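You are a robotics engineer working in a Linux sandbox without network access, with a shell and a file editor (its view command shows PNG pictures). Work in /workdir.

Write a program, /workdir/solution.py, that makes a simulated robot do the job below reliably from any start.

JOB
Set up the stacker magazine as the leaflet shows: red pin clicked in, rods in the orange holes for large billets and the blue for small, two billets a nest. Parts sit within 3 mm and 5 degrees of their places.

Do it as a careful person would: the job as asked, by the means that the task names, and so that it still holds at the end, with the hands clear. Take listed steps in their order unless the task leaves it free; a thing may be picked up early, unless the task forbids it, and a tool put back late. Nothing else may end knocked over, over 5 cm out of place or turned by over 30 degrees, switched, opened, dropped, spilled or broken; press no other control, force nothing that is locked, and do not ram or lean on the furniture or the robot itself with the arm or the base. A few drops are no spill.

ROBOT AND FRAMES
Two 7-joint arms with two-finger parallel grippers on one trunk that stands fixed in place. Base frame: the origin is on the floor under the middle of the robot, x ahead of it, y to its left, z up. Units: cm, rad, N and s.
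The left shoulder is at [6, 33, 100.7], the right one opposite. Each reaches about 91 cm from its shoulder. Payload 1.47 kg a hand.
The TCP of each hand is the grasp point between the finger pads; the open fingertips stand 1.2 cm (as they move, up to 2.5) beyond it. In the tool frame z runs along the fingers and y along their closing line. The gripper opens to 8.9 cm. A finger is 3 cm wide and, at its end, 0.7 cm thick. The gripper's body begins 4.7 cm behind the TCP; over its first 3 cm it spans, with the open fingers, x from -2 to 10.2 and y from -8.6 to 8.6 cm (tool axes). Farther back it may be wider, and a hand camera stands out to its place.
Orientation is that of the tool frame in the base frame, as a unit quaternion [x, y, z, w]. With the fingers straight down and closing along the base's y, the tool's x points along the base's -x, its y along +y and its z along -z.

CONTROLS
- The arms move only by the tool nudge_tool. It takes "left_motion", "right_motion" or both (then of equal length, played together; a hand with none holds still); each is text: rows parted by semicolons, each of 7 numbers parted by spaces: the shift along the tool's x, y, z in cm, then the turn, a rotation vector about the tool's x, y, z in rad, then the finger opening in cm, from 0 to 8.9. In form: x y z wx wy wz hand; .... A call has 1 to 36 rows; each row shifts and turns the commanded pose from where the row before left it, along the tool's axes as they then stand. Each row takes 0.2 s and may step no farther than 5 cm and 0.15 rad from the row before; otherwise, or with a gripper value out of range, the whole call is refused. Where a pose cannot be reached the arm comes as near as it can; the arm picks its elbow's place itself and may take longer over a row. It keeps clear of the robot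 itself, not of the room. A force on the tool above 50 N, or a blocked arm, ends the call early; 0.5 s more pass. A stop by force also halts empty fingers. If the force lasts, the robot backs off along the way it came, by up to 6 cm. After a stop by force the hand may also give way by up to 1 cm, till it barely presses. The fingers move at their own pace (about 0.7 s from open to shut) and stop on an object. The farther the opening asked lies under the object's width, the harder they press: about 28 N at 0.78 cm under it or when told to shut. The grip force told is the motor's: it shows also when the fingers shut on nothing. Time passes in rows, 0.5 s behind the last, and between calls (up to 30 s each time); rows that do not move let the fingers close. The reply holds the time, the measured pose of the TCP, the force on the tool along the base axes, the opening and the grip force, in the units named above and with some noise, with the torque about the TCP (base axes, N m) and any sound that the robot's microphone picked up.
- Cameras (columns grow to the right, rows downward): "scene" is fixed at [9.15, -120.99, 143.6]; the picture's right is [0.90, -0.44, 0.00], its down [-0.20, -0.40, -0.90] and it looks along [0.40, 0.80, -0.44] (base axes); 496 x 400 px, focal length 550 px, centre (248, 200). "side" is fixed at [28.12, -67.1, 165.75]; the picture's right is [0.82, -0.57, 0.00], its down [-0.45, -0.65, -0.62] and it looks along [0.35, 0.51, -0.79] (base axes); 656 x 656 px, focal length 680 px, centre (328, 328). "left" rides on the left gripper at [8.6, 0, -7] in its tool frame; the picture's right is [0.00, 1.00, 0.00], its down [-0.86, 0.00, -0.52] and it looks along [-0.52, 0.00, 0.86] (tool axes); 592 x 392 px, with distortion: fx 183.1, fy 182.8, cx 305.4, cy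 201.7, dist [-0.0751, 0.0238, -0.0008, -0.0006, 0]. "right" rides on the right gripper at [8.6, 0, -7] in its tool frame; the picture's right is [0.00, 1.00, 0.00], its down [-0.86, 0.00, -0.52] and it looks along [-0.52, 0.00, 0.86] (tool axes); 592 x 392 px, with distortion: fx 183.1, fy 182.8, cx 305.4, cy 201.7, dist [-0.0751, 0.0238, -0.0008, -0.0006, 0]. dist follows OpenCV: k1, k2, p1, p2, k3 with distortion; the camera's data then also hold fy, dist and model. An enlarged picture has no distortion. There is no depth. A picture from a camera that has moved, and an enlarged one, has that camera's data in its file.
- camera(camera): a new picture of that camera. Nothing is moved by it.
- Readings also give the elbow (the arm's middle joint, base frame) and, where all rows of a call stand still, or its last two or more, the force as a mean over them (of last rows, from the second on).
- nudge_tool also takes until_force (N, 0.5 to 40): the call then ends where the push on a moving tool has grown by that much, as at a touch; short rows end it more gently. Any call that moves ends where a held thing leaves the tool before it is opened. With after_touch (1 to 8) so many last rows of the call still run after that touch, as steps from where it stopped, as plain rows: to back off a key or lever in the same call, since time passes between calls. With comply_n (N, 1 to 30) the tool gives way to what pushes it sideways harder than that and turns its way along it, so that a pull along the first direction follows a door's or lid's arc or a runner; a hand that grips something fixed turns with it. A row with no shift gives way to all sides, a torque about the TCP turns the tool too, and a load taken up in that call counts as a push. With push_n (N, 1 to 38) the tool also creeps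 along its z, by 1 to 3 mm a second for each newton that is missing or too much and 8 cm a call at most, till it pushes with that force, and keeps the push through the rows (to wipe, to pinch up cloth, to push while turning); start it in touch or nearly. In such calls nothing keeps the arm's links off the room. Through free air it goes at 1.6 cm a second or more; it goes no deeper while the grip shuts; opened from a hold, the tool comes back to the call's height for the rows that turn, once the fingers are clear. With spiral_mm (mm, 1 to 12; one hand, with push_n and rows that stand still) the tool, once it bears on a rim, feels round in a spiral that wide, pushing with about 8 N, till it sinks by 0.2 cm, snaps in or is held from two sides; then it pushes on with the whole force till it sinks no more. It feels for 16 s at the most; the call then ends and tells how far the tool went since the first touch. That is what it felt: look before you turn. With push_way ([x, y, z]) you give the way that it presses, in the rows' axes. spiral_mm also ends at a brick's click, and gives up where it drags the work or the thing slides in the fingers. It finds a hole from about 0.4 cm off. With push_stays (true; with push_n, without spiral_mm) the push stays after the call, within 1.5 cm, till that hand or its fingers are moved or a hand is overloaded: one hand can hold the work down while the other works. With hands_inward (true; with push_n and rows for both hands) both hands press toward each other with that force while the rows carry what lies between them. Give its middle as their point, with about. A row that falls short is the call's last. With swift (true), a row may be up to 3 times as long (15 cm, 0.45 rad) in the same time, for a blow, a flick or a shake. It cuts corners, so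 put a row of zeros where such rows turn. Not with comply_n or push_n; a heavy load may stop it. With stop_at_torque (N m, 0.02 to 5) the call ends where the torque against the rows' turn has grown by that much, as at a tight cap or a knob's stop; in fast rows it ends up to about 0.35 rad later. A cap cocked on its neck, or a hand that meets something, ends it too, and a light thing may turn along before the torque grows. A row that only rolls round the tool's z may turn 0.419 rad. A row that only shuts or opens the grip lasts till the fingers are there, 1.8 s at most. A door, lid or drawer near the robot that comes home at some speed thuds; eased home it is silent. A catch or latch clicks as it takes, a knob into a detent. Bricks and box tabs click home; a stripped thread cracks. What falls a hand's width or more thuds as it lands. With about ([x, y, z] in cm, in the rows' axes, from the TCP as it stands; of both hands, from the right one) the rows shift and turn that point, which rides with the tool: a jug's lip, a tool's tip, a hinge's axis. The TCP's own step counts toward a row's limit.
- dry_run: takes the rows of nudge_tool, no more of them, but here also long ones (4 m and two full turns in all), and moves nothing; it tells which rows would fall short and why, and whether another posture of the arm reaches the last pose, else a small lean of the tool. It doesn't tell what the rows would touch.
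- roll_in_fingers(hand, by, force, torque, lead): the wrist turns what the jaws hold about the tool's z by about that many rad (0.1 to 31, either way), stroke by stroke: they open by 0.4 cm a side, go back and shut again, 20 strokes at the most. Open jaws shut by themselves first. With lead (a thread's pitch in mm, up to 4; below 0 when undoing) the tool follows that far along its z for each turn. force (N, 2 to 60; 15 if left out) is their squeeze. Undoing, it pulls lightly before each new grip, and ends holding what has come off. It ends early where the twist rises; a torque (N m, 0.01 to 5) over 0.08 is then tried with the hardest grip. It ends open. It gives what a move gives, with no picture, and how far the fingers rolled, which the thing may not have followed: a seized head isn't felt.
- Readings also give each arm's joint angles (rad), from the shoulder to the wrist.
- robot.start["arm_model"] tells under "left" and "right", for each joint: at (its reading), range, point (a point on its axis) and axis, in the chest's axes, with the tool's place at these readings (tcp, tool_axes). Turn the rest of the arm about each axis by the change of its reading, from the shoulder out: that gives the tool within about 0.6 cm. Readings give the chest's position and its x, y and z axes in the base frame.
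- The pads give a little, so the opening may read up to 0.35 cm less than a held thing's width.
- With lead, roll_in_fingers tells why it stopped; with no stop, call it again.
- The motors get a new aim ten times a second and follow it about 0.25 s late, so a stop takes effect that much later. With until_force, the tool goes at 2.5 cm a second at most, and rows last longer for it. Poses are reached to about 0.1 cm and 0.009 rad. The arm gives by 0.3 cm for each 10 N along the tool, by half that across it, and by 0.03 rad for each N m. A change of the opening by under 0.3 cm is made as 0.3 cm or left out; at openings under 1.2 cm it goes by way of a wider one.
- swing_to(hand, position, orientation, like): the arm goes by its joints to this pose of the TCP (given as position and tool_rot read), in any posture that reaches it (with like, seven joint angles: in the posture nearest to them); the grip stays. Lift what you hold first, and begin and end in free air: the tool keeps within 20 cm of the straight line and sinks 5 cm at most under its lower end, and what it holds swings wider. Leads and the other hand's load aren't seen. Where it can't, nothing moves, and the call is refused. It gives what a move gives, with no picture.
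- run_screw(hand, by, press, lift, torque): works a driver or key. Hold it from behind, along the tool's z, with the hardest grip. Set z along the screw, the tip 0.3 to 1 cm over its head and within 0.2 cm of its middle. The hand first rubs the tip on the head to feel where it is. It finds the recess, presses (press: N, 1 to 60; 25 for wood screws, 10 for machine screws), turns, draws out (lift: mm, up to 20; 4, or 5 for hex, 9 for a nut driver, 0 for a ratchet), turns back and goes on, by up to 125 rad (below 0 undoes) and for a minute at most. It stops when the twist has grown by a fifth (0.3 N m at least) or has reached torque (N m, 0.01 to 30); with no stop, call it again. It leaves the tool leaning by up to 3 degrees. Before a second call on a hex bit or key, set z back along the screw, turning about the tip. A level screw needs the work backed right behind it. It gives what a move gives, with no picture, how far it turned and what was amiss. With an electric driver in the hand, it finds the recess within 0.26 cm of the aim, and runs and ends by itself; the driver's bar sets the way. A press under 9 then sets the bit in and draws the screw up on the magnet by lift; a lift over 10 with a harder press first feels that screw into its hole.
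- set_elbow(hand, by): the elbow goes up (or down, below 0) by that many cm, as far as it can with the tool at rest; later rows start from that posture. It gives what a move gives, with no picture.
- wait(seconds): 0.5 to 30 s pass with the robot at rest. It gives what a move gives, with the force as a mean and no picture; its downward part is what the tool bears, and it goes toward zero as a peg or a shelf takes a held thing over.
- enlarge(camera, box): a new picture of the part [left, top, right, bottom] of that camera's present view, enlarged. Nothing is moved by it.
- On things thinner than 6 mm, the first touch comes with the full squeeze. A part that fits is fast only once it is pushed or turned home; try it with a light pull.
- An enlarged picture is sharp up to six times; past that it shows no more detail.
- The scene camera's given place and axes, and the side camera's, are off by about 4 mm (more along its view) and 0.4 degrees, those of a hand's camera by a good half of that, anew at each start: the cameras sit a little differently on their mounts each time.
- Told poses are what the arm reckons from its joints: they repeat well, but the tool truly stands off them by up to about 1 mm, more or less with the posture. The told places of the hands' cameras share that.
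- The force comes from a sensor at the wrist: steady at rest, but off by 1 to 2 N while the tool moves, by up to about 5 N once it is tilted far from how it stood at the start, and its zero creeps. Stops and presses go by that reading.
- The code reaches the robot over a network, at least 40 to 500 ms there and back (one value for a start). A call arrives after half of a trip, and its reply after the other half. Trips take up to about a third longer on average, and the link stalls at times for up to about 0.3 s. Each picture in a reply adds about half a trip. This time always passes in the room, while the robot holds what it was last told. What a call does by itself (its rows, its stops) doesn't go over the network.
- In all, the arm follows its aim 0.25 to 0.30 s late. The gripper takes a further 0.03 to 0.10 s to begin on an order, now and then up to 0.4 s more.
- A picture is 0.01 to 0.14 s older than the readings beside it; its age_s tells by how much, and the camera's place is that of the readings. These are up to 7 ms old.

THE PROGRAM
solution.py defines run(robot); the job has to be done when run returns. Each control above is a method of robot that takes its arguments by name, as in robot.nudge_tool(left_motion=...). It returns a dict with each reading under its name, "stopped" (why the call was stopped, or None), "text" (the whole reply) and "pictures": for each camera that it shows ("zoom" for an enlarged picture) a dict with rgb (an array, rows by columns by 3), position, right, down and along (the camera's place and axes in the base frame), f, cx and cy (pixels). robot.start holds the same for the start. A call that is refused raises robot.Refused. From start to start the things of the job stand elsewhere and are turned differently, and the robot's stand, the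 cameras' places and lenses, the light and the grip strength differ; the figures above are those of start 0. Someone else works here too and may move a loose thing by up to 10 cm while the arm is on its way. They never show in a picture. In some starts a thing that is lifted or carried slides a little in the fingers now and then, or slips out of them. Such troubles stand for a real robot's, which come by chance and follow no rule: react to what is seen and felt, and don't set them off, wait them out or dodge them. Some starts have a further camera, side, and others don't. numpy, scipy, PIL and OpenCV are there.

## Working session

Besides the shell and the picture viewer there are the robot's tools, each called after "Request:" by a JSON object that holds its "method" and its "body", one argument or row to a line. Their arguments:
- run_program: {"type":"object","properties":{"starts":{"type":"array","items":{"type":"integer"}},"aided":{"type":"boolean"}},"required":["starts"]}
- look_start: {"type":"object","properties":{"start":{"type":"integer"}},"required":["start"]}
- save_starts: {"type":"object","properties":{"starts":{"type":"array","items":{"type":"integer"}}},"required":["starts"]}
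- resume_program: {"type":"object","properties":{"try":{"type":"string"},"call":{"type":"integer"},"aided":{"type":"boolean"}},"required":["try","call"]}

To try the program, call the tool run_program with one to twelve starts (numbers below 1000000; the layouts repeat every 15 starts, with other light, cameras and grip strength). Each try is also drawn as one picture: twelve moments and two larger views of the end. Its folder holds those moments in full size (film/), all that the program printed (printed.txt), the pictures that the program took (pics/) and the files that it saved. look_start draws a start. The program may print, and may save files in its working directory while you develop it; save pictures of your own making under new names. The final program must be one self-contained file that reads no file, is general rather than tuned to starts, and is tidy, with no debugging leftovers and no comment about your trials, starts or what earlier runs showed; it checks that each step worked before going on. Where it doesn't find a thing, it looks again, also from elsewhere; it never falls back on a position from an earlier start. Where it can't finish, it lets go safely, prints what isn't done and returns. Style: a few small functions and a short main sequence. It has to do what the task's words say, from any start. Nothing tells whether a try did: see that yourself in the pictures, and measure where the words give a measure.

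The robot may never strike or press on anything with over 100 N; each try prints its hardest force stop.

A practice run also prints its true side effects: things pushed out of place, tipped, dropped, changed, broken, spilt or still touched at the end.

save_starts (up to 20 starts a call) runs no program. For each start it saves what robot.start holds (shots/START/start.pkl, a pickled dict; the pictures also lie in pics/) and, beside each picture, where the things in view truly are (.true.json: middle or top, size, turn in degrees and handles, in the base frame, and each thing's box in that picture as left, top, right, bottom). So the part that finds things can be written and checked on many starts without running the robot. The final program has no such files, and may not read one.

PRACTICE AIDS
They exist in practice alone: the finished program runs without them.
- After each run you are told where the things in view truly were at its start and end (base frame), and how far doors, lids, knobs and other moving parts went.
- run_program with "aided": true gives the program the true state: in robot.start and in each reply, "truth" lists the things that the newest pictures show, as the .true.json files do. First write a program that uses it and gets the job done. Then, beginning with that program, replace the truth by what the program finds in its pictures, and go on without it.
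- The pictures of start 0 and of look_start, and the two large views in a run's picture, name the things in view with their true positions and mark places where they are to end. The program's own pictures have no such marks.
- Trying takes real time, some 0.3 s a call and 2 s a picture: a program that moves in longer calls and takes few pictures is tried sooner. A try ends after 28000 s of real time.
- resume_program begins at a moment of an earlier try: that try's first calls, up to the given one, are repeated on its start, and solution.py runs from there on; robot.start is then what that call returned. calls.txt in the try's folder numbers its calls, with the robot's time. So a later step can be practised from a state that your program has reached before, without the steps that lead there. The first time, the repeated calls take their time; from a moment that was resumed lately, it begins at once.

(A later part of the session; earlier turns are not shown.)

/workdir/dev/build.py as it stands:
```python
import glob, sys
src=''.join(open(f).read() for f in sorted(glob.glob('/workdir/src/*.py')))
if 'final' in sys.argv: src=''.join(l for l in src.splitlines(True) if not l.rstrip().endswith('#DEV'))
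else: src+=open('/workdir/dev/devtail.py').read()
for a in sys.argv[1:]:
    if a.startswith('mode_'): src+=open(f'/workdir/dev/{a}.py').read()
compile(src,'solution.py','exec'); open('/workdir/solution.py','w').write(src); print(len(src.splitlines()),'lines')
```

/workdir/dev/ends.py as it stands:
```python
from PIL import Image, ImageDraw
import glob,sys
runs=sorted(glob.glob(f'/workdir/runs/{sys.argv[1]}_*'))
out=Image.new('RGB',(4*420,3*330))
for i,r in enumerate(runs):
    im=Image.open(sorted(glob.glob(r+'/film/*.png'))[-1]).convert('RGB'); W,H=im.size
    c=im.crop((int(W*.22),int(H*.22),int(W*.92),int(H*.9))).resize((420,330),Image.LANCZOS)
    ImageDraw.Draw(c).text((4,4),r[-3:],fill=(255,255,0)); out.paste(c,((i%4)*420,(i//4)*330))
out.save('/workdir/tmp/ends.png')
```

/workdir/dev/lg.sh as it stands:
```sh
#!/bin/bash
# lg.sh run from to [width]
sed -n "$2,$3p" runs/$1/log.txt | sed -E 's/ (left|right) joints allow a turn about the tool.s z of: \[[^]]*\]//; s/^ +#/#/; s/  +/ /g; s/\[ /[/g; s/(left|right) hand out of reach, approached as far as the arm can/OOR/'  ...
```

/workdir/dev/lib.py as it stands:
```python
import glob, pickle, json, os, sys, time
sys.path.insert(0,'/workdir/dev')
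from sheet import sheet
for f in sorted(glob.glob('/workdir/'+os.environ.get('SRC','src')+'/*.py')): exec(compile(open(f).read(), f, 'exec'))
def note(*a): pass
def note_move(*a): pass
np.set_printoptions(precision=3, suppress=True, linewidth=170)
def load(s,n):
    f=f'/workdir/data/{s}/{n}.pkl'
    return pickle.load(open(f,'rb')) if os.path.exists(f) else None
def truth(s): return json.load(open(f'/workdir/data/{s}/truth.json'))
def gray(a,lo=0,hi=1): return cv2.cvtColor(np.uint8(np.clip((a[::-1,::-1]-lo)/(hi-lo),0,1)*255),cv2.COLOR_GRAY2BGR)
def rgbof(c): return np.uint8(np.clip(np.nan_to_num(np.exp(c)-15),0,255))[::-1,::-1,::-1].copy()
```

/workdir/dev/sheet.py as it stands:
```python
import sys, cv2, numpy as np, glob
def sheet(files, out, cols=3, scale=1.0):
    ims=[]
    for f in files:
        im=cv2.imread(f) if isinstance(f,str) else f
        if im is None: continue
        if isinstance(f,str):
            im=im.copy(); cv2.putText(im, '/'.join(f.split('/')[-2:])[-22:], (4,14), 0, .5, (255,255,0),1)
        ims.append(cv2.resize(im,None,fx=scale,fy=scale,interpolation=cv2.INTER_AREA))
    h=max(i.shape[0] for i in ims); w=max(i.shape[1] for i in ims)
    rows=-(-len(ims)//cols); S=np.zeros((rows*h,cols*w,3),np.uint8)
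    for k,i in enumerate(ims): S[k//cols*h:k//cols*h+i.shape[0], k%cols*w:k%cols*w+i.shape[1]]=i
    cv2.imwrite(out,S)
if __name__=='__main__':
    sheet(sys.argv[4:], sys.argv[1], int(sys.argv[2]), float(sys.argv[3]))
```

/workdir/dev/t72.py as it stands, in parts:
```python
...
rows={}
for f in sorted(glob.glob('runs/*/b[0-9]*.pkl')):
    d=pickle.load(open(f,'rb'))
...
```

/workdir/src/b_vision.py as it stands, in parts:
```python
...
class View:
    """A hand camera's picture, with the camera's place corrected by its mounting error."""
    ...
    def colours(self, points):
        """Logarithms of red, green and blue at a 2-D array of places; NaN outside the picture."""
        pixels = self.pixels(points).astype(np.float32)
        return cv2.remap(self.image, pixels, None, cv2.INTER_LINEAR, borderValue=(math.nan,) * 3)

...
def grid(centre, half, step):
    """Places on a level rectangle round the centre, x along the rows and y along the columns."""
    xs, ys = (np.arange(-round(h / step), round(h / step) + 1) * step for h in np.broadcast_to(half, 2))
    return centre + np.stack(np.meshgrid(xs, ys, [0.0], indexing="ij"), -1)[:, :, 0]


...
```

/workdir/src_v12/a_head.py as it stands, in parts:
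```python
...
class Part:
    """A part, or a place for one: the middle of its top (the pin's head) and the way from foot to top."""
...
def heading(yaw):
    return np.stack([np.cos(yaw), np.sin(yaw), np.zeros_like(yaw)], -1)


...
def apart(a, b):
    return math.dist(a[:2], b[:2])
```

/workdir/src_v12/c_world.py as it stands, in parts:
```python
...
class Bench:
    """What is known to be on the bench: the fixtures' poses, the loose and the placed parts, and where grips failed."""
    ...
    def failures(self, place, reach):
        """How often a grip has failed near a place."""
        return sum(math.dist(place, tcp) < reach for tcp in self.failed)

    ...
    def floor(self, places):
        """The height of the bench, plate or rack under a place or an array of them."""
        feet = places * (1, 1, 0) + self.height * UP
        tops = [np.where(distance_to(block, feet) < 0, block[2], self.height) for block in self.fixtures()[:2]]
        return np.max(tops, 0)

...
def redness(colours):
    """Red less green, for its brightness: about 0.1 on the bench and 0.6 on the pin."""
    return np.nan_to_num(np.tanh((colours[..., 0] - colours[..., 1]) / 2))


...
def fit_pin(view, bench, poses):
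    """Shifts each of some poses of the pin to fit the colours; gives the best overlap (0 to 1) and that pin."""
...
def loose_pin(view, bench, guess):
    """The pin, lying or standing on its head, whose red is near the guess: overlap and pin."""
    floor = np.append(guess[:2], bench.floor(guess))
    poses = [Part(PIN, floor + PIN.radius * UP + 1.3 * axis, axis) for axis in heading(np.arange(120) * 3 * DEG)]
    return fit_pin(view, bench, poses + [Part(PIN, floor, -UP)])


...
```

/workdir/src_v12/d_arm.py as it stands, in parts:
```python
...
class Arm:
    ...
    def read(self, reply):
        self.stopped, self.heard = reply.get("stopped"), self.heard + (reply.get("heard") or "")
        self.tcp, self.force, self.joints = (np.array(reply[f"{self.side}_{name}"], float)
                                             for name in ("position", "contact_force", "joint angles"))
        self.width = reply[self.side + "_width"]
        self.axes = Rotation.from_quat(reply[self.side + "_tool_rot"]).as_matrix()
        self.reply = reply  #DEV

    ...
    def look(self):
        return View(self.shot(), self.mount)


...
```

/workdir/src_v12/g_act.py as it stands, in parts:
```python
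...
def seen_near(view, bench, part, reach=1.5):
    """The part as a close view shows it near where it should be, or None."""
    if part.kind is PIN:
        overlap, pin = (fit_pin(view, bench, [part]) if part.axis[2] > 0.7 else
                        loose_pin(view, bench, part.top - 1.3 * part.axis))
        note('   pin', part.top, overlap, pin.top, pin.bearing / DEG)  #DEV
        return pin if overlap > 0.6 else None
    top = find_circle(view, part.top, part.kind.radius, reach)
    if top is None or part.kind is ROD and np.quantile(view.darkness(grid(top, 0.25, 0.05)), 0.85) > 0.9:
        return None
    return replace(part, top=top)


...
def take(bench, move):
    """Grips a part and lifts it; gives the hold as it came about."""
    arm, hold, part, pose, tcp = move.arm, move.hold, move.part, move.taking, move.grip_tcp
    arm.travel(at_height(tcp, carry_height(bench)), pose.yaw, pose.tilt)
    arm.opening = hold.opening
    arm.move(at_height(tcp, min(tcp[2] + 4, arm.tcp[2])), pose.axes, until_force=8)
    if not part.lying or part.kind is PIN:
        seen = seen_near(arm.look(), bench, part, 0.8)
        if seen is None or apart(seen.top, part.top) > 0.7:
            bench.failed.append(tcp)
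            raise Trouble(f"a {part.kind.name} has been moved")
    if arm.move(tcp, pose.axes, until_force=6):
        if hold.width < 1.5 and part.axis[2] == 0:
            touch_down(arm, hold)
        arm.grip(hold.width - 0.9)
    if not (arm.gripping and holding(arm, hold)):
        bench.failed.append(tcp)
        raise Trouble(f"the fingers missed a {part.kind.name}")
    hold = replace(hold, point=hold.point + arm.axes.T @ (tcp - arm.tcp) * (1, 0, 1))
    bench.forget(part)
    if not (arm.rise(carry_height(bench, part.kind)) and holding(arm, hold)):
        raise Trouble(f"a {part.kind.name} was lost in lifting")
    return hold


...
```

Request:
{"method": "resume_program", "body": {
  "try": "053_start477",
  "call": 105
}}

```text
start 477: the program ran to its end; ended at 205 s after 0 calls; force stops 0; side effects: mg lock is still touched; picture: runs/055_start477/film.png
truly, at the start (base frame, cm): guide rod middle [63.1, 38.6, 78.9], turned -90.0 degrees; guide rod middle [63.1, 34.0, 78.9], turned -90.0 degrees; guide rod middle [63.1, 29.4, 78.9], turned -90.0 degrees; guide rod middle [67.7, 38.6, 78.9], turned -90.0 degrees; guide rod middle [67.7, 34.0, 78.9], turned -90.0 degrees; guide rod middle [67.7, 29.4, 78.9], turned -90.0 degrees; guide rod middle [72.3, 38.6, 78.9], turned -90.0 degrees; guide rod middle [72.3, 34.0, 78.9], turned -90.0 degrees; guide rod middle [72.3, 29.4, 78.9], turned -90.0 degrees; guide rod middle [76.9, 38.6, 78.9], turned -90.0 degrees; guide rod middle [76.9, 34.0, 78.9], turned -90.0 degrees; guide rod middle [76.9, 29.4, 78.9], turned -90.0 degrees; large billet middle [74.4, -36.6, 76.0], turned -109.0 degrees; small billet middle [88.6, -27.0, 76.0], turned -49.0 degrees; large billet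 middle [86.2, -3.5, 76.0], turned 138.0 degrees; large billet middle [49.5, -30.3, 76.0], turned 94.0 degrees
truly, at the end (base frame, cm): guide rod middle [63.1, 38.6, 78.9], turned -90.0 degrees; guide rod middle [63.1, 34.0, 78.9], turned -90.0 degrees; guide rod middle [63.1, 29.4, 78.9], turned -90.0 degrees; guide rod middle [67.7, 38.6, 78.9], turned -90.0 degrees; guide rod middle [67.7, 34.0, 78.9], turned -90.0 degrees; guide rod middle [67.7, 29.4, 78.9], turned -90.0 degrees; guide rod middle [72.3, 38.6, 78.9], turned -90.0 degrees; guide rod middle [72.3, 34.0, 78.9], turned -90.0 degrees; guide rod middle [72.3, 29.4, 78.9], turned -90.0 degrees; guide rod middle [76.9, 38.6, 78.9], turned -90.0 degrees; guide rod middle [76.9, 34.0, 78.9], turned -90.0 degrees; guide rod middle [76.9, 29.4, 78.9], turned -90.0 degrees; large billet middle [74.4, -36.6, 76.0], turned -109.0 degrees; small billet middle [88.6, -27.0, 76.0], turned -49.0 degrees; large billet middle [86.2, -3.5, 76.0], turned 138.0 degrees; large billet middle [49.5, -30.3, 76.0], turned 94.0 degrees
t: 204.8
left_position: [64.05, 7.97, 79.28]
left_tool_rot: [0.771, -0.15, 0.607, 0.118]
left_contact_force: [-0.8, 0.7, 0.5]
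left_mean force: [-1.2, 0.57, 5.56]
left_moment: [-0.03, -0.05, 0.02]
left_width: 2.43
left_grip_force: 24.3
left joints allow a turn about the tool's z of: [4.887, -4.887]
the left tool went since the first touch: [-0.39, 0.08, -0.03]
stopped in row 1 (left hand): it sank and bears again, or is held from two sides; the commanded pose is now the measured one
```

```bash
cd /workdir && cat > solution.py <<'E'
def run(robot):
    print("\n".join(l for l in robot.start["text"].split("\n") if not l.startswith(("right_", "chest", "left_joint", "left_elbow")))[:900])
    print([k for k in robot.start])
E
cat > dev/t100.py <<'E'
exec(open('/workdir/dev/lib.py').read())
run='runs/054_start477'
b=pickle.load(open(run+'/b048.pkl','rb')); bench=Bench(b['plate']); bench.rack=b['rack']
ims=[]
for n in (69,71):
    s=pickle.load(open(f'{run}/s{n:03d}.pkl','rb')); v=View(s,s['mount'])
    part=Part(PIN,np.array([66.09,48.,75.25]),heading(42*DEG))
    o1,p1=fit_pin(v,bench,[part]); guess=part.top-1.3*part.axis; floor=np.append(guess[:2],bench.floor(guess))
    o2,p2=fit_pin(v,bench,[Part(PIN,floor+PIN.radius*UP+1.3*a,a) for a in heading(np.arange(120)*3*DEG)])
    o3,p3=fit_pin(v,bench,[Part(PIN,floor,-UP)])
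    print(n,s['tcp'],o1,p1.top,o2,p2.top,p2.bearing/DEG,o3,p3.top)
    centre=guess; places=grid(centre,5.5,0.05); c=v.colours(places)
    ims.append(np.hstack([rgbof(c),gray(redness(c),0,0.6)]))
cv2.imwrite('tmp/s.png',cv2.resize(np.vstack(ims),None,fx=1.5,fy=1.5))
E
python dev/t100.py
```

```text
69 [66.56 48.49 91.02] 0.8849271059973329 [66.09 47.95 75.25] 0.8847467078712802 [66.09  47.95  75.252] 42.0 0.5736977164948226 [65.124 47.13  74.052]
71 [66.43 48.31 81.12] 0.7057187949057976 [66.04 47.95 75.25] 0.7061280475628373 [66.04  47.95  75.252] 42.0 0.7329008040889617 [65.174 47.23  74.052]
```

View /workdir/tmp/s.png

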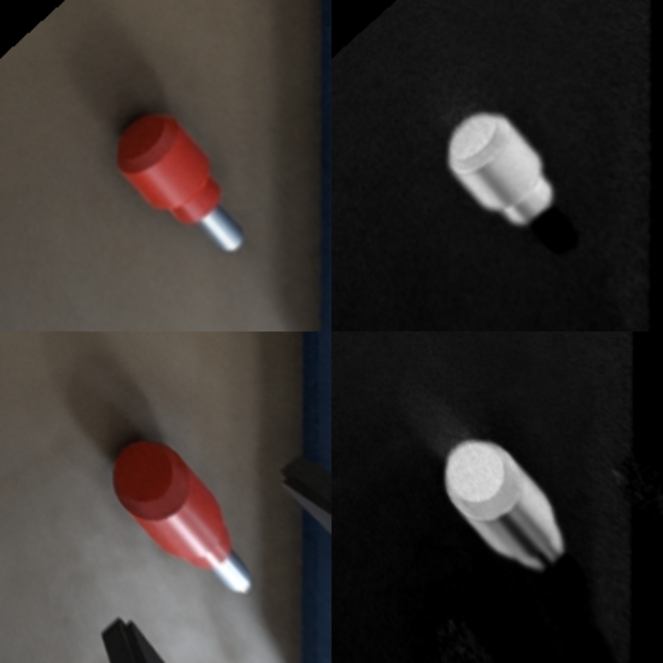

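Request:
{"method": "resume_program", "body": {
  "try": "053_start477",
  "call": 134
}}

```text
start 477: the program ran to its end; ended at 237 s after 0 calls; force stops 0; side effects: mg lock is still touched; picture: runs/056_start477/film.png
truly, at the start (base frame, cm): guide rod middle [63.1, 38.6, 78.9], turned -90.0 degrees; guide rod middle [63.1, 34.0, 78.9], turned -90.0 degrees; guide rod middle [63.1, 29.4, 78.9], turned -90.0 degrees; guide rod middle [67.7, 38.6, 78.9], turned -90.0 degrees; guide rod middle [67.7, 34.0, 78.9], turned -90.0 degrees; guide rod middle [67.7, 29.4, 78.9], turned -90.0 degrees; guide rod middle [72.3, 38.6, 78.9], turned -90.0 degrees; guide rod middle [72.3, 34.0, 78.9], turned -90.0 degrees; guide rod middle [72.3, 29.4, 78.9], turned -90.0 degrees; guide rod middle [76.9, 38.6, 78.9], turned -90.0 degrees; guide rod middle [76.9, 34.0, 78.9], turned -90.0 degrees; guide rod middle [76.9, 29.4, 78.9], turned -90.0 degrees; large billet middle [74.4, -36.6, 76.0], turned -109.0 degrees; small billet middle [88.6, -27.0, 76.0], turned -49.0 degrees; large billet middle [86.2, -3.5, 76.0], turned 138.0 degrees; large billet middle [49.5, -30.3, 76.0], turned 94.0 degrees
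truly, at the end (base frame, cm): guide rod middle [63.1, 38.6, 78.9], turned -90.0 degrees; guide rod middle [63.1, 34.0, 78.9], turned -90.0 degrees; guide rod middle [63.1, 29.4, 78.9], turned -90.0 degrees; guide rod middle [67.7, 38.6, 78.9], turned -90.0 degrees; guide rod middle [67.7, 34.0, 78.9], turned -90.0 degrees; guide rod middle [67.7, 29.4, 78.9], turned -90.0 degrees; guide rod middle [72.3, 38.6, 78.9], turned -90.0 degrees; guide rod middle [72.3, 34.0, 78.9], turned -90.0 degrees; guide rod middle [72.3, 29.4, 78.9], turned -90.0 degrees; guide rod middle [76.9, 38.6, 78.9], turned -90.0 degrees; guide rod middle [76.9, 34.0, 78.9], turned -90.0 degrees; guide rod middle [76.9, 29.4, 78.9], turned -90.0 degrees; large billet middle [74.4, -36.6, 76.0], turned -109.0 degrees; small billet middle [88.6, -27.0, 76.0], turned -49.0 degrees; large billet middle [86.2, -3.5, 76.0], turned 138.0 degrees; large billet middle [49.5, -30.3, 76.0], turned 94.0 degrees
t: 237.3
left_position: [67.06, 6.88, 83.24]
left_tool_rot: [0.964, -0.196, 0.177, 0.037]
left_contact_force: [-14.7, 5.8, 36.1]
left_mean force: [-14.6, 5.69, 36.19]
left_moment: [0.24, 0.54, 0.1]
left_width: 0.0
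left_grip_force: 22.4
left joints allow a turn about the tool's z of: [3.665, -3.665]
['stopped', 'text', 't', 'left_position', 'left_tool_rot', 'left_contact_force', 'left_mean force', 'left_moment', 'left_width', 'left_grip_force', 'left_joint angles', 'left_elbow', 'right_position', 'right_tool_rot', 'right_contact_force', 'right_mean force', 'right_moment', 'right_width', 'right_grip_force', 'right_joint angles', 'right_elbow', "left joints allow a turn about the tool's z of", 'chest position', 'chest axes', 'pictures', 'arm_model']
```

```bash
cd /workdir && python - <<'E'
p='src/g_act.py'; s=open(p).read()
old='''        overlap, pin = (fit_pin(view, bench, [part]) if part.axis[2] > 0.7 else
                        loose_pin(view, bench, part.top - 1.3 * part.axis))
'''
new='''        overlap, pin = fit_pin(view, bench, [part])
        if part.axis[2] < 0.7:
            # Seen end on, a lying pin is much like a standing one, so only a far better fit may change its stance.
            better, other = loose_pin(view, bench, part.top - 1.3 * part.axis)
            if other.lying == part.lying or better > overlap + 0.12:
                overlap, pin = better, other
'''
assert old in s; s=s.replace(old,new)
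old='''    if not part.lying or part.kind is PIN:
        seen = seen_near(arm.look(), bench, part, 0.8)
'''
new='''    # A last look, unless looks keep missing a part that is then found in the same place: glare can hide it close up.
    if (not part.lying or part.kind is PIN) and bench.failures(tcp, 3) < 2:
        seen = seen_near(arm.look(), bench, part, 0.8)
'''
assert old in s; s=s.replace(old,new)
open(p,'w').write(s)
E
cat > dev/t101.py <<'E'
exec(open('/workdir/dev/lib.py').read())
for run,bn,ns,top,bear in (('runs/054_start477',48,(69,71,96,98,124,126,152,154),(66.09,48.,75.25),42),('runs/054_start473',47,(67,69),(54.12,10,75.19),-108)):
    b=pickle.load(open(sorted(glob.glob(run+'/b[0-9]*.pkl'))[0],'rb')); bench=Bench(b['plate']); bench.rack=b['rack']
    for n in ns:
        s=pickle.load(open(f'{run}/s{n:03d}.pkl','rb')); v=View(s,s['mount'])
        part=Part(PIN,np.array(top),heading(bear*DEG)); r=seen_near(v,bench,part,0.8)
        gone=seen_near(v,bench,replace(part,top=part.top+(0,-1.5,0)),0.8)
        print(run[-3:],n,None if r is None else (r.top,round(r.bearing/DEG),r.lying),'| expected 1.5 aside:',None if gone is None else round(apart(gone.top,part.top+(0,-1.5,0)),2))
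E
python dev/t101.py; awk 'length>120 && !/#DEV/' src/*.py; python dev/build.py mode_pin
```

```text
477 69 (array([66.09 , 47.95 , 75.252]), 42, np.True_) | expected 1.5 aside: 1.5
477 71 (array([66.04, 47.95, 75.25]), 42, np.True_) | expected 1.5 aside: 1.4
477 96 (array([66.04 , 47.95 , 75.252]), 42, np.True_) | expected 1.5 aside: 1.45
477 98 (array([66.04, 47.95, 75.25]), 42, np.True_) | expected 1.5 aside: 1.45
477 124 (array([66.09 , 47.95 , 75.252]), 42, np.True_) | expected 1.5 aside: 1.45
477 126 (array([66.04, 47.9 , 75.25]), 42, np.True_) | expected 1.5 aside: 1.4
477 152 (array([66.09 , 48.   , 75.252]), 42, np.True_) | expected 1.5 aside: 1.5
477 154 (array([66.04, 47.9 , 75.25]), 42, np.True_) | expected 1.5 aside: 1.4
473 67 (array([54.12 , 10.   , 75.194]), -108, np.True_) | expected 1.5 aside: 1.5
473 69 (array([54.301, 10.015, 75.194]), -102, np.True_) | expected 1.5 aside: 1.54
1602 lines
```

Request:
{"method": "run_program", "body": {
  "starts": [477,466,473,413],
  "aided": false
}}

```text
start 477: the program ran to its end; ended at 144 s after 88 calls; force stops 0; side effects: none; picture: runs/057_start477/film.png
truly, at the start (base frame, cm): guide rod middle [63.1, 38.6, 78.9], turned -90.0 degrees; guide rod middle [63.1, 34.0, 78.9], turned -90.0 degrees; guide rod middle [63.1, 29.4, 78.9], turned -90.0 degrees; guide rod middle [67.7, 38.6, 78.9], turned -90.0 degrees; guide rod middle [67.7, 34.0, 78.9], turned -90.0 degrees; guide rod middle [67.7, 29.4, 78.9], turned -90.0 degrees; guide rod middle [72.3, 38.6, 78.9], turned -90.0 degrees; guide rod middle [72.3, 34.0, 78.9], turned -90.0 degrees; guide rod middle [72.3, 29.4, 78.9], turned -90.0 degrees; guide rod middle [76.9, 38.6, 78.9], turned -90.0 degrees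; guide rod middle [76.9, 34.0, 78.9], turned -90.0 degrees; guide rod middle [76.9, 29.4, 78.9], turned -90.0 degrees; large billet middle [74.4, -36.6, 76.0], turned -109.0 degrees; small billet middle [88.6, -27.0, 76.0], turned -49.0 degrees; large billet middle [86.2, -3.5, 76.0], turned 138.0 degrees; large billet middle [49.5, -30.3, 76.0], turned 94.0 degrees
truly, at the end (base frame, cm): guide rod middle [63.1, 38.6, 78.9], turned -90.0 degrees; guide rod middle [63.1, 34.0, 78.9], turned -90.0 degrees; guide rod middle [63.1, 29.4, 78.9], turned -90.0 degrees; guide rod middle [67.7, 38.6, 78.9], turned -90.0 degrees; guide rod middle [67.7, 34.0, 78.9], turned -90.0 degrees; guide rod middle [67.7, 29.4, 78.9], turned -90.0 degrees; guide rod middle [72.3, 38.6, 78.9], turned -90.0 degrees; guide rod middle [72.3, 34.0, 78.9], turned -90.0 degrees; guide rod middle [72.3, 29.4, 78.9], turned -90.0 degrees; guide rod middle [76.9, 38.6, 78.9], turned -90.0 degrees; guide rod middle [76.9, 34.0, 78.9], turned -90.0 degrees; guide rod middle [76.9, 29.4, 78.9], turned -90.0 degrees; large billet middle [74.4, -36.6, 76.0], turned -109.0 degrees; small billet middle [88.6, -27.0, 76.0], turned -49.0 degrees; large billet middle [86.2, -3.5, 76.0], turned 138.0 degrees; large billet middle [49.5, -30.3, 76.0], turned 94.0 degrees

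start 466: the program ran to its end; ended at 218 s after 112 calls; force stops 0; side effects: none; picture: runs/057_start466/film.png
truly, at the start (base frame, cm): guide rod middle [63.1, 28.6, 78.9], turned -90.0 degrees; guide rod middle [63.1, 24.0, 78.9], turned -90.0 degrees; guide rod middle [63.1, 19.4, 78.9], turned -90.0 degrees; guide rod middle [67.7, 28.6, 78.9], turned -90.0 degrees; guide rod middle [67.7, 24.0, 78.9], turned -90.0 degrees; guide rod middle [67.7, 19.4, 78.9], turned -90.0 degrees; guide rod middle [72.3, 28.6, 78.9], turned -90.0 degrees; guide rod middle [72.3, 24.0, 78.9], turned -90.0 degrees; guide rod middle [72.3, 19.4, 78.9], turned -90.0 degrees; guide rod middle [76.9, 28.6, 78.9], turned -90.0 degrees; guide rod middle [76.9, 24.0, 78.9], turned -90.0 degrees; guide rod middle [76.9, 19.4, 78.9], turned -90.0 degrees; large billet middle [83.4, -45.8, 76.0], turned 48.0 degrees; small billet middle [72.1, -52.2, 76.0], turned 49.0 degrees; large billet middle [55.2, -19.1, 76.0], turned -25.0 degrees; large billet middle [69.0, -42.0, 76.0], turned -150.0 degrees
truly, at the end (base frame, cm): guide rod middle [63.1, 28.6, 78.9], turned -90.0 degrees; guide rod middle [63.1, 24.0, 78.9], turned -90.0 degrees; guide rod middle [63.1, 19.4, 78.9], turned -90.0 degrees; guide rod middle [67.7, 28.6, 78.9], turned -90.0 degrees; guide rod middle [67.7, 24.0, 78.9], turned -90.0 degrees; guide rod middle [67.7, 19.4, 78.9], turned -90.0 degrees; guide rod middle [72.3, 28.6, 78.9], turned -90.0 degrees; guide rod middle [72.3, 24.0, 78.9], turned -90.0 degrees; guide rod middle [72.3, 19.4, 78.9], turned -90.0 degrees; guide rod middle [76.9, 28.6, 78.9], turned -90.0 degrees; guide rod middle [76.9, 24.0, 78.9],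 turned -90.0 degrees; guide rod middle [76.9, 19.4, 78.9], turned -90.0 degrees; large billet middle [83.4, -45.8, 76.0], turned 48.0 degrees; small billet middle [72.1, -52.2, 76.0], turned 49.0 degrees; large billet middle [55.2, -19.1, 76.0], turned -25.0 degrees; large billet middle [69.0, -42.0, 76.0], turned -150.0 degrees

start 473: the program ran to its end; ended at 201 s after 109 calls; force stops 0; side effects: none; picture: runs/057_start473/film.png
truly, at the start (base frame, cm): guide rod middle [63.1, 18.6, 78.9], turned -90.0 degrees; guide rod middle [63.1, 14.0, 78.9], turned -90.0 degrees; guide rod middle [63.1, 9.4, 78.9], turned -90.0 degrees; guide rod middle [67.7, 18.6, 78.9], turned -90.0 degrees; guide rod middle [67.7, 14.0, 78.9], turned -90.0 degrees; guide rod middle [67.7, 9.4, 78.9], turned -90.0 degrees; guide rod middle [72.3, 18.6, 78.9], turned -90.0 degrees; guide rod middle [72.3, 14.0, 78.9], turned -90.0 degrees; guide rod middle [72.3, 9.4, 78.9], turned -90.0 degrees; guide rod middle [76.9, 18.6, 78.9], turned -90.0 degrees; guide rod middle [76.9, 14.0, 78.9], turned -90.0 degrees; guide rod middle [76.9, 9.4, 78.9], turned -90.0 degrees; large billet middle [75.1, -53.4, 76.0], turned 14.0 degrees; small billet middle [65.8, -61.5, 76.0], turned -157.0 degrees; large billet middle [91.2, -44.9, 76.0], turned -176.0 degrees; large billet middle [61.2, -49.5, 76.0], turned 27.0 degrees
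truly, at the end (base frame, cm): guide rod middle [63.1, 18.6, 78.9], turned -90.0 degrees; guide rod middle [63.1, 14.0, 78.9], turned -90.0 degrees; guide rod middle [63.1, 9.4, 78.9], turned -90.0 degrees; guide rod middle [67.7, 18.6, 78.9], turned -90.0 degrees; guide rod middle [67.7, 14.0, 78.9], turned -90.0 degrees; guide rod middle [67.7, 9.4, 78.9], turned -90.0 degrees; guide rod middle [72.3, 18.6, 78.9], turned -90.0 degrees; guide rod middle [72.3, 14.0, 78.9], turned -90.0 degrees; guide rod middle [72.3, 9.4, 78.9], turned -90.0 degrees; guide rod middle [76.9, 18.6, 78.9], turned -90.0 degrees; guide rod middle [76.9, 14.0, 78.9], turned -90.0 degrees; guide rod middle [76.9, 9.4, 78.9], turned -90.0 degrees; large billet middle [75.1, -53.4, 76.0], turned 14.0 degrees; small billet middle [65.8, -61.5, 76.0], turned -157.0 degrees; large billet middle [91.2, -44.9, 76.0], turned -176.0 degrees; large billet middle [61.2, -49.5, 76.0], turned 27.0 degrees

start 413: the program ran to its end; ended at 174 s after 100 calls; force stops 0; side effects: none; picture: runs/057_start413/film.png
truly, at the start (base frame, cm): guide rod middle [63.1, 18.6, 78.9], turned -90.0 degrees; guide rod middle [63.1, 14.0, 78.9], turned -90.0 degrees; guide rod middle [63.1, 9.4, 78.9], turned -90.0 degrees; guide rod middle [67.7, 18.6, 78.9], turned -90.0 degrees; guide rod middle [67.7, 14.0, 78.9], turned -90.0 degrees; guide rod middle [67.7, 9.4, 78.9], turned -90.0 degrees; guide rod middle [72.3, 18.6, 78.9], turned -90.0 degrees; guide rod middle [72.3, 14.0, 78.9], turned -90.0 degrees; guide rod middle [72.3, 9.4, 78.9], turned -90.0 degrees; guide rod middle [76.9, 18.6, 78.9], turned -90.0 degrees; guide rod middle [76.9, 14.0, 78.9], turned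 -90.0 degrees; guide rod middle [76.9, 9.4, 78.9], turned -90.0 degrees; large billet middle [75.1, -53.4, 76.0], turned 14.0 degrees; small billet middle [65.8, -61.5, 76.0], turned -157.0 degrees; large billet middle [91.2, -44.9, 76.0], turned -176.0 degrees; large billet middle [61.2, -49.5, 76.0], turned 27.0 degrees
truly, at the end (base frame, cm): guide rod middle [63.1, 18.6, 78.9], turned -90.0 degrees; guide rod middle [63.1, 14.0, 78.9], turned -90.0 degrees; guide rod middle [63.1, 9.4, 78.9], turned -90.0 degrees; guide rod middle [67.7, 18.6, 78.9], turned -90.0 degrees; guide rod middle [67.7, 14.0, 78.9], turned -90.0 degrees; guide rod middle [67.7, 9.4, 78.9], turned -90.0 degrees; guide rod middle [72.3, 18.6, 78.9], turned -90.0 degrees; guide rod middle [72.3, 14.0, 78.9], turned -90.0 degrees; guide rod middle [72.3, 9.4, 78.9], turned -90.0 degrees; guide rod middle [76.9, 18.6, 78.9], turned -90.0 degrees; guide rod middle [76.9, 14.0, 78.9], turned -90.0 degrees; guide rod middle [76.9, 9.4, 78.9], turned -90.0 degrees; large billet middle [75.1, -53.4, 76.0], turned 14.0 degrees; small billet middle [65.8, -61.5, 76.0], turned -157.0 degrees; large billet middle [91.2, -44.9, 76.0], turned -176.0 degrees; large billet middle [61.2, -49.5, 76.0], turned 27.0 degrees
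```

```bash
cd /workdir; for r in 477 466 413 473; do echo "== $r"; grep -n '^MOVE\|   pin\|TROUBLE\|short by\|press\|snap\|END\|aim:' runs/057_start$r/log.txt | sed -E 's/  +/ /g' | cut -c1-170; done; echo; n=$(grep -n '^MOVE' runs/057_start466/log.txt | head -1 | cut -d: -f1); bash dev/lg.sh 057_start466 $n 400 150 | head -70
```

```text
== 477
76: pin [66.14 48.02 75.3 ] 0.89 [66.14 48.02 75.3 ] 42.0
77:MOVE left pin [66.14 48.02 75.3 ] y42 t-15 w 2.4 -> [66.2 7.23 80.1 ] y-23 t75 rise 0.0 cost 6.17 real 159
80: pin [66.14 48.02 75.3 ] 0.71 [66.09 47.97 75.3 ] 42.0
90: pin [66.19 7.21 90.58] 0.41 [66.14 7.31 90.58] 0.0
91: aim: held off (tool) [0. 0. 0.] drift [ 0.06 -0.06 0. ]
95: put: short by [ 0.03 -0.11 0.45]
105: #85 t141 l [64.4 7.83 80.59] y-23 t77 w2.48/1.5 F [ 1. -1. 10.] E22 heard: snap
107: eased: short by [-0.06 -0.07 -0.04]
110:END True
== 466
88: pin [75.49 33.48 75.32] 0.92 [75.44 33.43 75.32] -135.0
89:MOVE left pin [75.44 33.43 75.32] y45 t20 w 1.0 -> [ 55.81 -10.13 75.32] y45 t20 rise 0.0 cost 7.19 STAGE real 209
92: pin [75.44 33.43 75.32] 0.87 [75.44 33.43 75.32] -135.0
103: put: short by [ 0.08 -0.08 0.05]
109: pin [ 55.81 -10.13 75.32] 0.92 [55.66 -9.93 75.32] -135.0
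110:MOVE left pin [55.66 -9.93 75.32] y-135 t-15 w 2.4 -> [66.13 -2.73 80.12] y-30 t75 rise 0.0 cost 6.52 real 263
113: pin [55.66 -9.93 75.32] 0.9 [55.66 -9.93 75.32] -135.0
122: pin [66.13 -2.74 90.68] 0.5 [66.13 -2.79 90.68] 0.0
123: aim: held off (tool) [0. 0. 0.] drift [ 0.06 -0.09 0. ]
127: put: short by [ 0.04 -0.04 0.48]
138: #109 t214 l [64.39 -1.82 80.56] y-30 t77 w2.49/1.5 F [ 1. -1. 11.] E19 heard: snap
140: eased: short by [-0.07 0.01 -0.03]
143:END True
== 413
73: pin [53.95 10.01 75.35] 0.88 [54.13 10.01 75.35] -108.0
74:MOVE right pin [54.13 10.01 75.35] y180 t0 w 4.8 -> [ 68.56 -21.98 78.55] y18 t0 rise 0.2 cost 21.71 STAGE real 160
77: pin [54.13 10.01 75.35] 0.91 [54.09 9.94 75.35] -105.0
85: put: short by [-0.05 0.04 -0.05]
91: pin [ 68.56 -21.98 78.55] 0.63 [ 68.28 -21.69 78.55] 87.0
92:MOVE right pin [ 68.28 -21.69 78.55] y87 t-15 w 2.4 -> [ 66.29 -12.78 80.15] y15 t75 rise 0.0 cost 9.32 real 207
95: pin [ 68.28 -21.69 78.55] 0.79 [ 68.28 -21.64 78.55] 87.0
105: pin [ 66.32 -12.74 90.6 ] 0.68 [ 66.47 -12.79 90.6 ] 0.0
106: aim: held off (tool) [0.03 0.09 0.13] drift [-0.09 0. 0. ]
110: put: short by [ 0.02 -0.01 1.6 ]
112: spiral: short by [ 0.02 -0.07 0.46]
122: #97 t170 r [ 64.23 -13.32 80.62] y15 t77 w2.43/1.5 F [ 1. 1. 12.] E-23 heard: snap
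124: eased: short by [-0. -0.08 -0.02]
127:END True
== 473
86: pin [54.07 9.98 75.32] 0.87 [54.03 10.01 75.32] -108.0
87:MOVE right pin [54.03 10.01 75.32] y180 t0 w 4.8 -> [ 68.57 -21.96 78.52] y18 t0 rise 0.2 cost 19.75 STAGE real 198
90: pin [54.03 10.01 75.32] 0.91 [54.22 9.97 75.32] -102.0
98: put: short by [-0.03 0.04 0.09]
104: pin [ 68.57 -21.96 78.52] 0.75 [ 69.34 -21.76 78.52] 87.0
105:MOVE right pin [ 69.34 -21.76 78.52] y87 t-15 w 2.4 -> [ 66.26 -12.76 80.12] y15 t75 rise 0.0 cost 9.42 real 247
108: pin [ 69.34 -21.76 78.52] 0.87 [ 69.34 -21.76 78.52] 87.0
118: pin [ 66.23 -12.77 90.6 ] 0.72 [ 66.18 -12.72 90.6 ] 0.0
119: aim: held off (tool) [-0.01 -0.06 -0.03] drift [-0.12 0.06 0. ]
123: put: short by [-0.02 -0.03 1.55]
125: spiral: short by [-0.03 -0.02 0.47]
135: #106 t197 r [ 64.26 -13.28 80.58] y15 t77 w2.48/1.5 F [ 2. 1. 10.] E-23 heard: snap
137: eased: short by [-0.12 -0.04 -0.06]
140:END True

MOVE left pin [75.44 33.43 75.32] y45 t20 w 1.0 -> [55.81 -10.13 75.32] y45 t20 rise 0.0 cost 7.19 STAGE real 209
#70 t141 l [78.72 36.74 81.34] y45 t20 w2.37/2.4 F [0. -0. 0.] {'until_force': 8} E31
#71 shot left
 pin [75.44 33.43 75.32] 0.87 [75.44 33.43 75.32] -135.0
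#72 t144 l [78.71 36.65 77.19] y45 t20 w2.37/2.4 F [0. -0. 0.] {'until_force': 6} E31
#73 t146 l [78.71 36.65 76.88] y45 t20 w2.37/2.4 F [-0. 0. 1.] {'until_force': 3} E31 stopped in row 5 (left hand): the force on the tool changed by a
 touch_down stopped in row 5 (left hand): the force on the tool changed by as much as was asked; the commanded pose now lies on the row's line, as far
#74 t147 l [78.71 36.65 76.88] y45 t20 w2.37/2.4 F [-0. 0. 0.] E31
#75 t148 l [78.71 36.65 76.88] y45 t20 w0.99/0.1 F [0. -0. 0.] E31
#76 t150 l [78.69 36.68 91.14] y45 t20 w0.99/0.1 F [0. -0. -0.] E32
#77 t153 l [68.92 15.03 91.07] y45 t19 w0.99/0.1 F [0. -0. -0.] {'swing': 0.01} E25
#78 t154 l [59.13 -6.77 91.15] y45 t20 w0.99/0.1 F [-0. 0. 0.] {'swing': 0.03} E16
#79 t156 l [58.98 -6.98 91.08] y45 t20 w0.99/0.1 F [0. 0. -0.] E16
#80 t163 l [59.14 -6.97 76.93] y45 t20 w0.96/0.1 F [0. -0. 0.] {'until_force': 6} E14
 put: short by [0.08 -0.08 0.05]
#81 t164 l [59.09 -6.94 76.92] y45 t20 w1.95/1.9 F [-0. 0. 0.] E14
#82 t166 l [59.04 -6.95 91.15] y45 t20 w1.92/1.9 F [0. -0. 0.] E16
#83 t171 l [55.41 -10.57 91.15] y-135 t-15 w1.92/1.9 F [-0. 0. -0.] {'swing': 0.06} E16
#84 t172 l [55.42 -10.55 91.13] y-135 t-15 w6.45/6.5 F [0. 0. -0.] E16
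#85 shot left
 pin [55.81 -10.13 75.32] 0.92 [55.66 -9.93 75.32] -135.0
MOVE left pin [55.66 -9.93 75.32] y-135 t-15 w 2.4 -> [66.13 -2.73 80.12] y-30 t75 rise 0.0 cost 6.52 real 263
#86 t178 l [55.29 -10.25 81.17] y-135 t-15 w4.44/4.5 F [-0. 0. 0.] {'until_force': 8} E15
#87 shot left
 pin [55.66 -9.93 75.32] 0.9 [55.66 -9.93 75.32] -135.0
#88 t182 l [55.3 -10.27 77.27] y-135 t-15 w4.44/4.5 F [-0. 0. 0.] {'until_force': 6} E14
#89 t183 l [55.3 -10.28 77.29] y-135 t-15 w2.49/1.5 F [0. 0. 1.] E14
#90 t185 l [55.3 -10.32 91.15] y-135 t-15 w2.49/1.5 F [0. 0. -0.] E16
#91 t186 l [57.55 -8.14 91.13] y-113 t1 w2.49/1.5 F [0. 0. -0.] {'swing': 0.02} E22
#92 t188 l [59.88 -6. 91.15] y-80 t26 w2.49/1.5 F [0. -0. -0.] {'swing': 0.05} E24
#93 t190 l [64.41 -1.77 91.19] y-30 t75 w2.49/1.5 F [0. -0. -0.] {'swing': 0.01} E21
#94 t191 l [64.42 -1.75 91.19] y-30 t75 w2.49/1.5 F [0. 0. -0.] E21
#95 shot left
 pin [66.13 -2.74 90.68] 0.5 [66.13 -2.79 90.68] 0.0
 aim: held off (tool) [0. 0. 0.] drift [0.06 -0.09 0. ]
#96 t193 l [64.49 -1.82 91.15] y-30 t75 w2.49/1.5 F [0. 0. -0.] E21
#97 t197 l [64.4 -1.84 83.27] y-29 t75 w2.49/1.5 F [0. 0. 0.] {'until_force': 8} E19
#98 t199 l [64.52 -1.88 81.11] y-30 t76 w2.49/1.5 F [1. -1. -1.] {'until_force': 8} E19 stopped in row 2 (left hand): the force on the tool changed by
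 put: short by [0.04 -0.04 0.48]
#99 t200 l [64.52 -1.88 81.11] y-30 t76 w2.49/1.5 F [0. 0. 2.] E19
#100 t202 l [64.51 -1.88 81.1 ] y-30 t76 w2.49/1.5 F [-1. 1. 4.] E19
#101 t203 l [64.5 -1.87 81.1 ] y-30 t76 w2.49/1.5 F [-2. 2. 6.] E19
#102 t205 l [64.48 -1.86 81.08] y-30 t76 w2.49/1.5 F [-1. 1. 7.] E19
#103 t206 l [64.47 -1.86 81.08] y-30 t76 w2.49/1.5 F [-1. 1. 8.] E19
#104 t207 l [64.45 -1.84 81.07] y-30 t77 w2.49/1.5 F [-2. 2. 10.] E19
#105 t209 l [64.43 -1.83 81.04] y-30 t77 w2.49/1.5 F [-0. 0. 11.] E19
#106 t210 l [64.44 -1.83 80.99] y-30 t77 w2.49/1.5 F [-1. 1. 12.] E19
#107 t211 l [64.44 -1.83 80.95] y-30 t77 w2.49/1.5 F [-1. 1. 14.] E19
#108 t213 l [64.42 -1.83 80.92] y-30 t77 w2.49/1.5 F [-0. 0. 15.] E19
#109 t214 l [64.39 -1.82 80.56] y-30 t77 w2.49/1.5 F [1. -1. 11.] E19 heard: snap
#110 t215 l [64.41 -1.83 80.6 ] y-30 t76 w2.49/1.5 F [2. -1. 2.] E19
 eased: short by [-0.07 0.01 -0.03]
#111 t216 l [64.36 -1.76 80.45] y-30 t75 w3.36/3.3 F [0. 0. 0.] E19
#112 t218 l [64.36 -1.75 91.08] y-30 t75 w3.36/3.3 F [0. -0. 0.] E21
END True
```

```bash
cd /workdir && rm -rf src_v13 && cp -r src src_v13 && python dev/build.py final && cp solution.py tmp/solution_v13_final.py && diff tmp/solution_v12_final.py solution.py; grep -n "DEV\|note(\|pickle\|open(" solution.py; python -m pyflakes solution.py 2>/dev/null; python dev/ends.py 053
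```

```text
1502 lines
1134,1135c1134,1139
<         overlap, pin = (fit_pin(view, bench, [part]) if part.axis[2] > 0.7 else
<                         loose_pin(view, bench, part.top - 1.3 * part.axis))
---
>         overlap, pin = fit_pin(view, bench, [part])
>         if part.axis[2] < 0.7:
>             # Seen end on, a lying pin is much like a standing one, so only a far better fit may change its stance.
>             better, other = loose_pin(view, bench, part.top - 1.3 * part.axis)
>             if other.lying == part.lying or better > overlap + 0.12:
>                 overlap, pin = better, other
1201c1205,1206
<     if not part.lying or part.kind is PIN:
---
>     # A last look, unless looks keep missing a part that is then found in the same place: glare can hide it close up.
>     if (not part.lying or part.kind is PIN) and bench.failures(tcp, 3) < 2:
```

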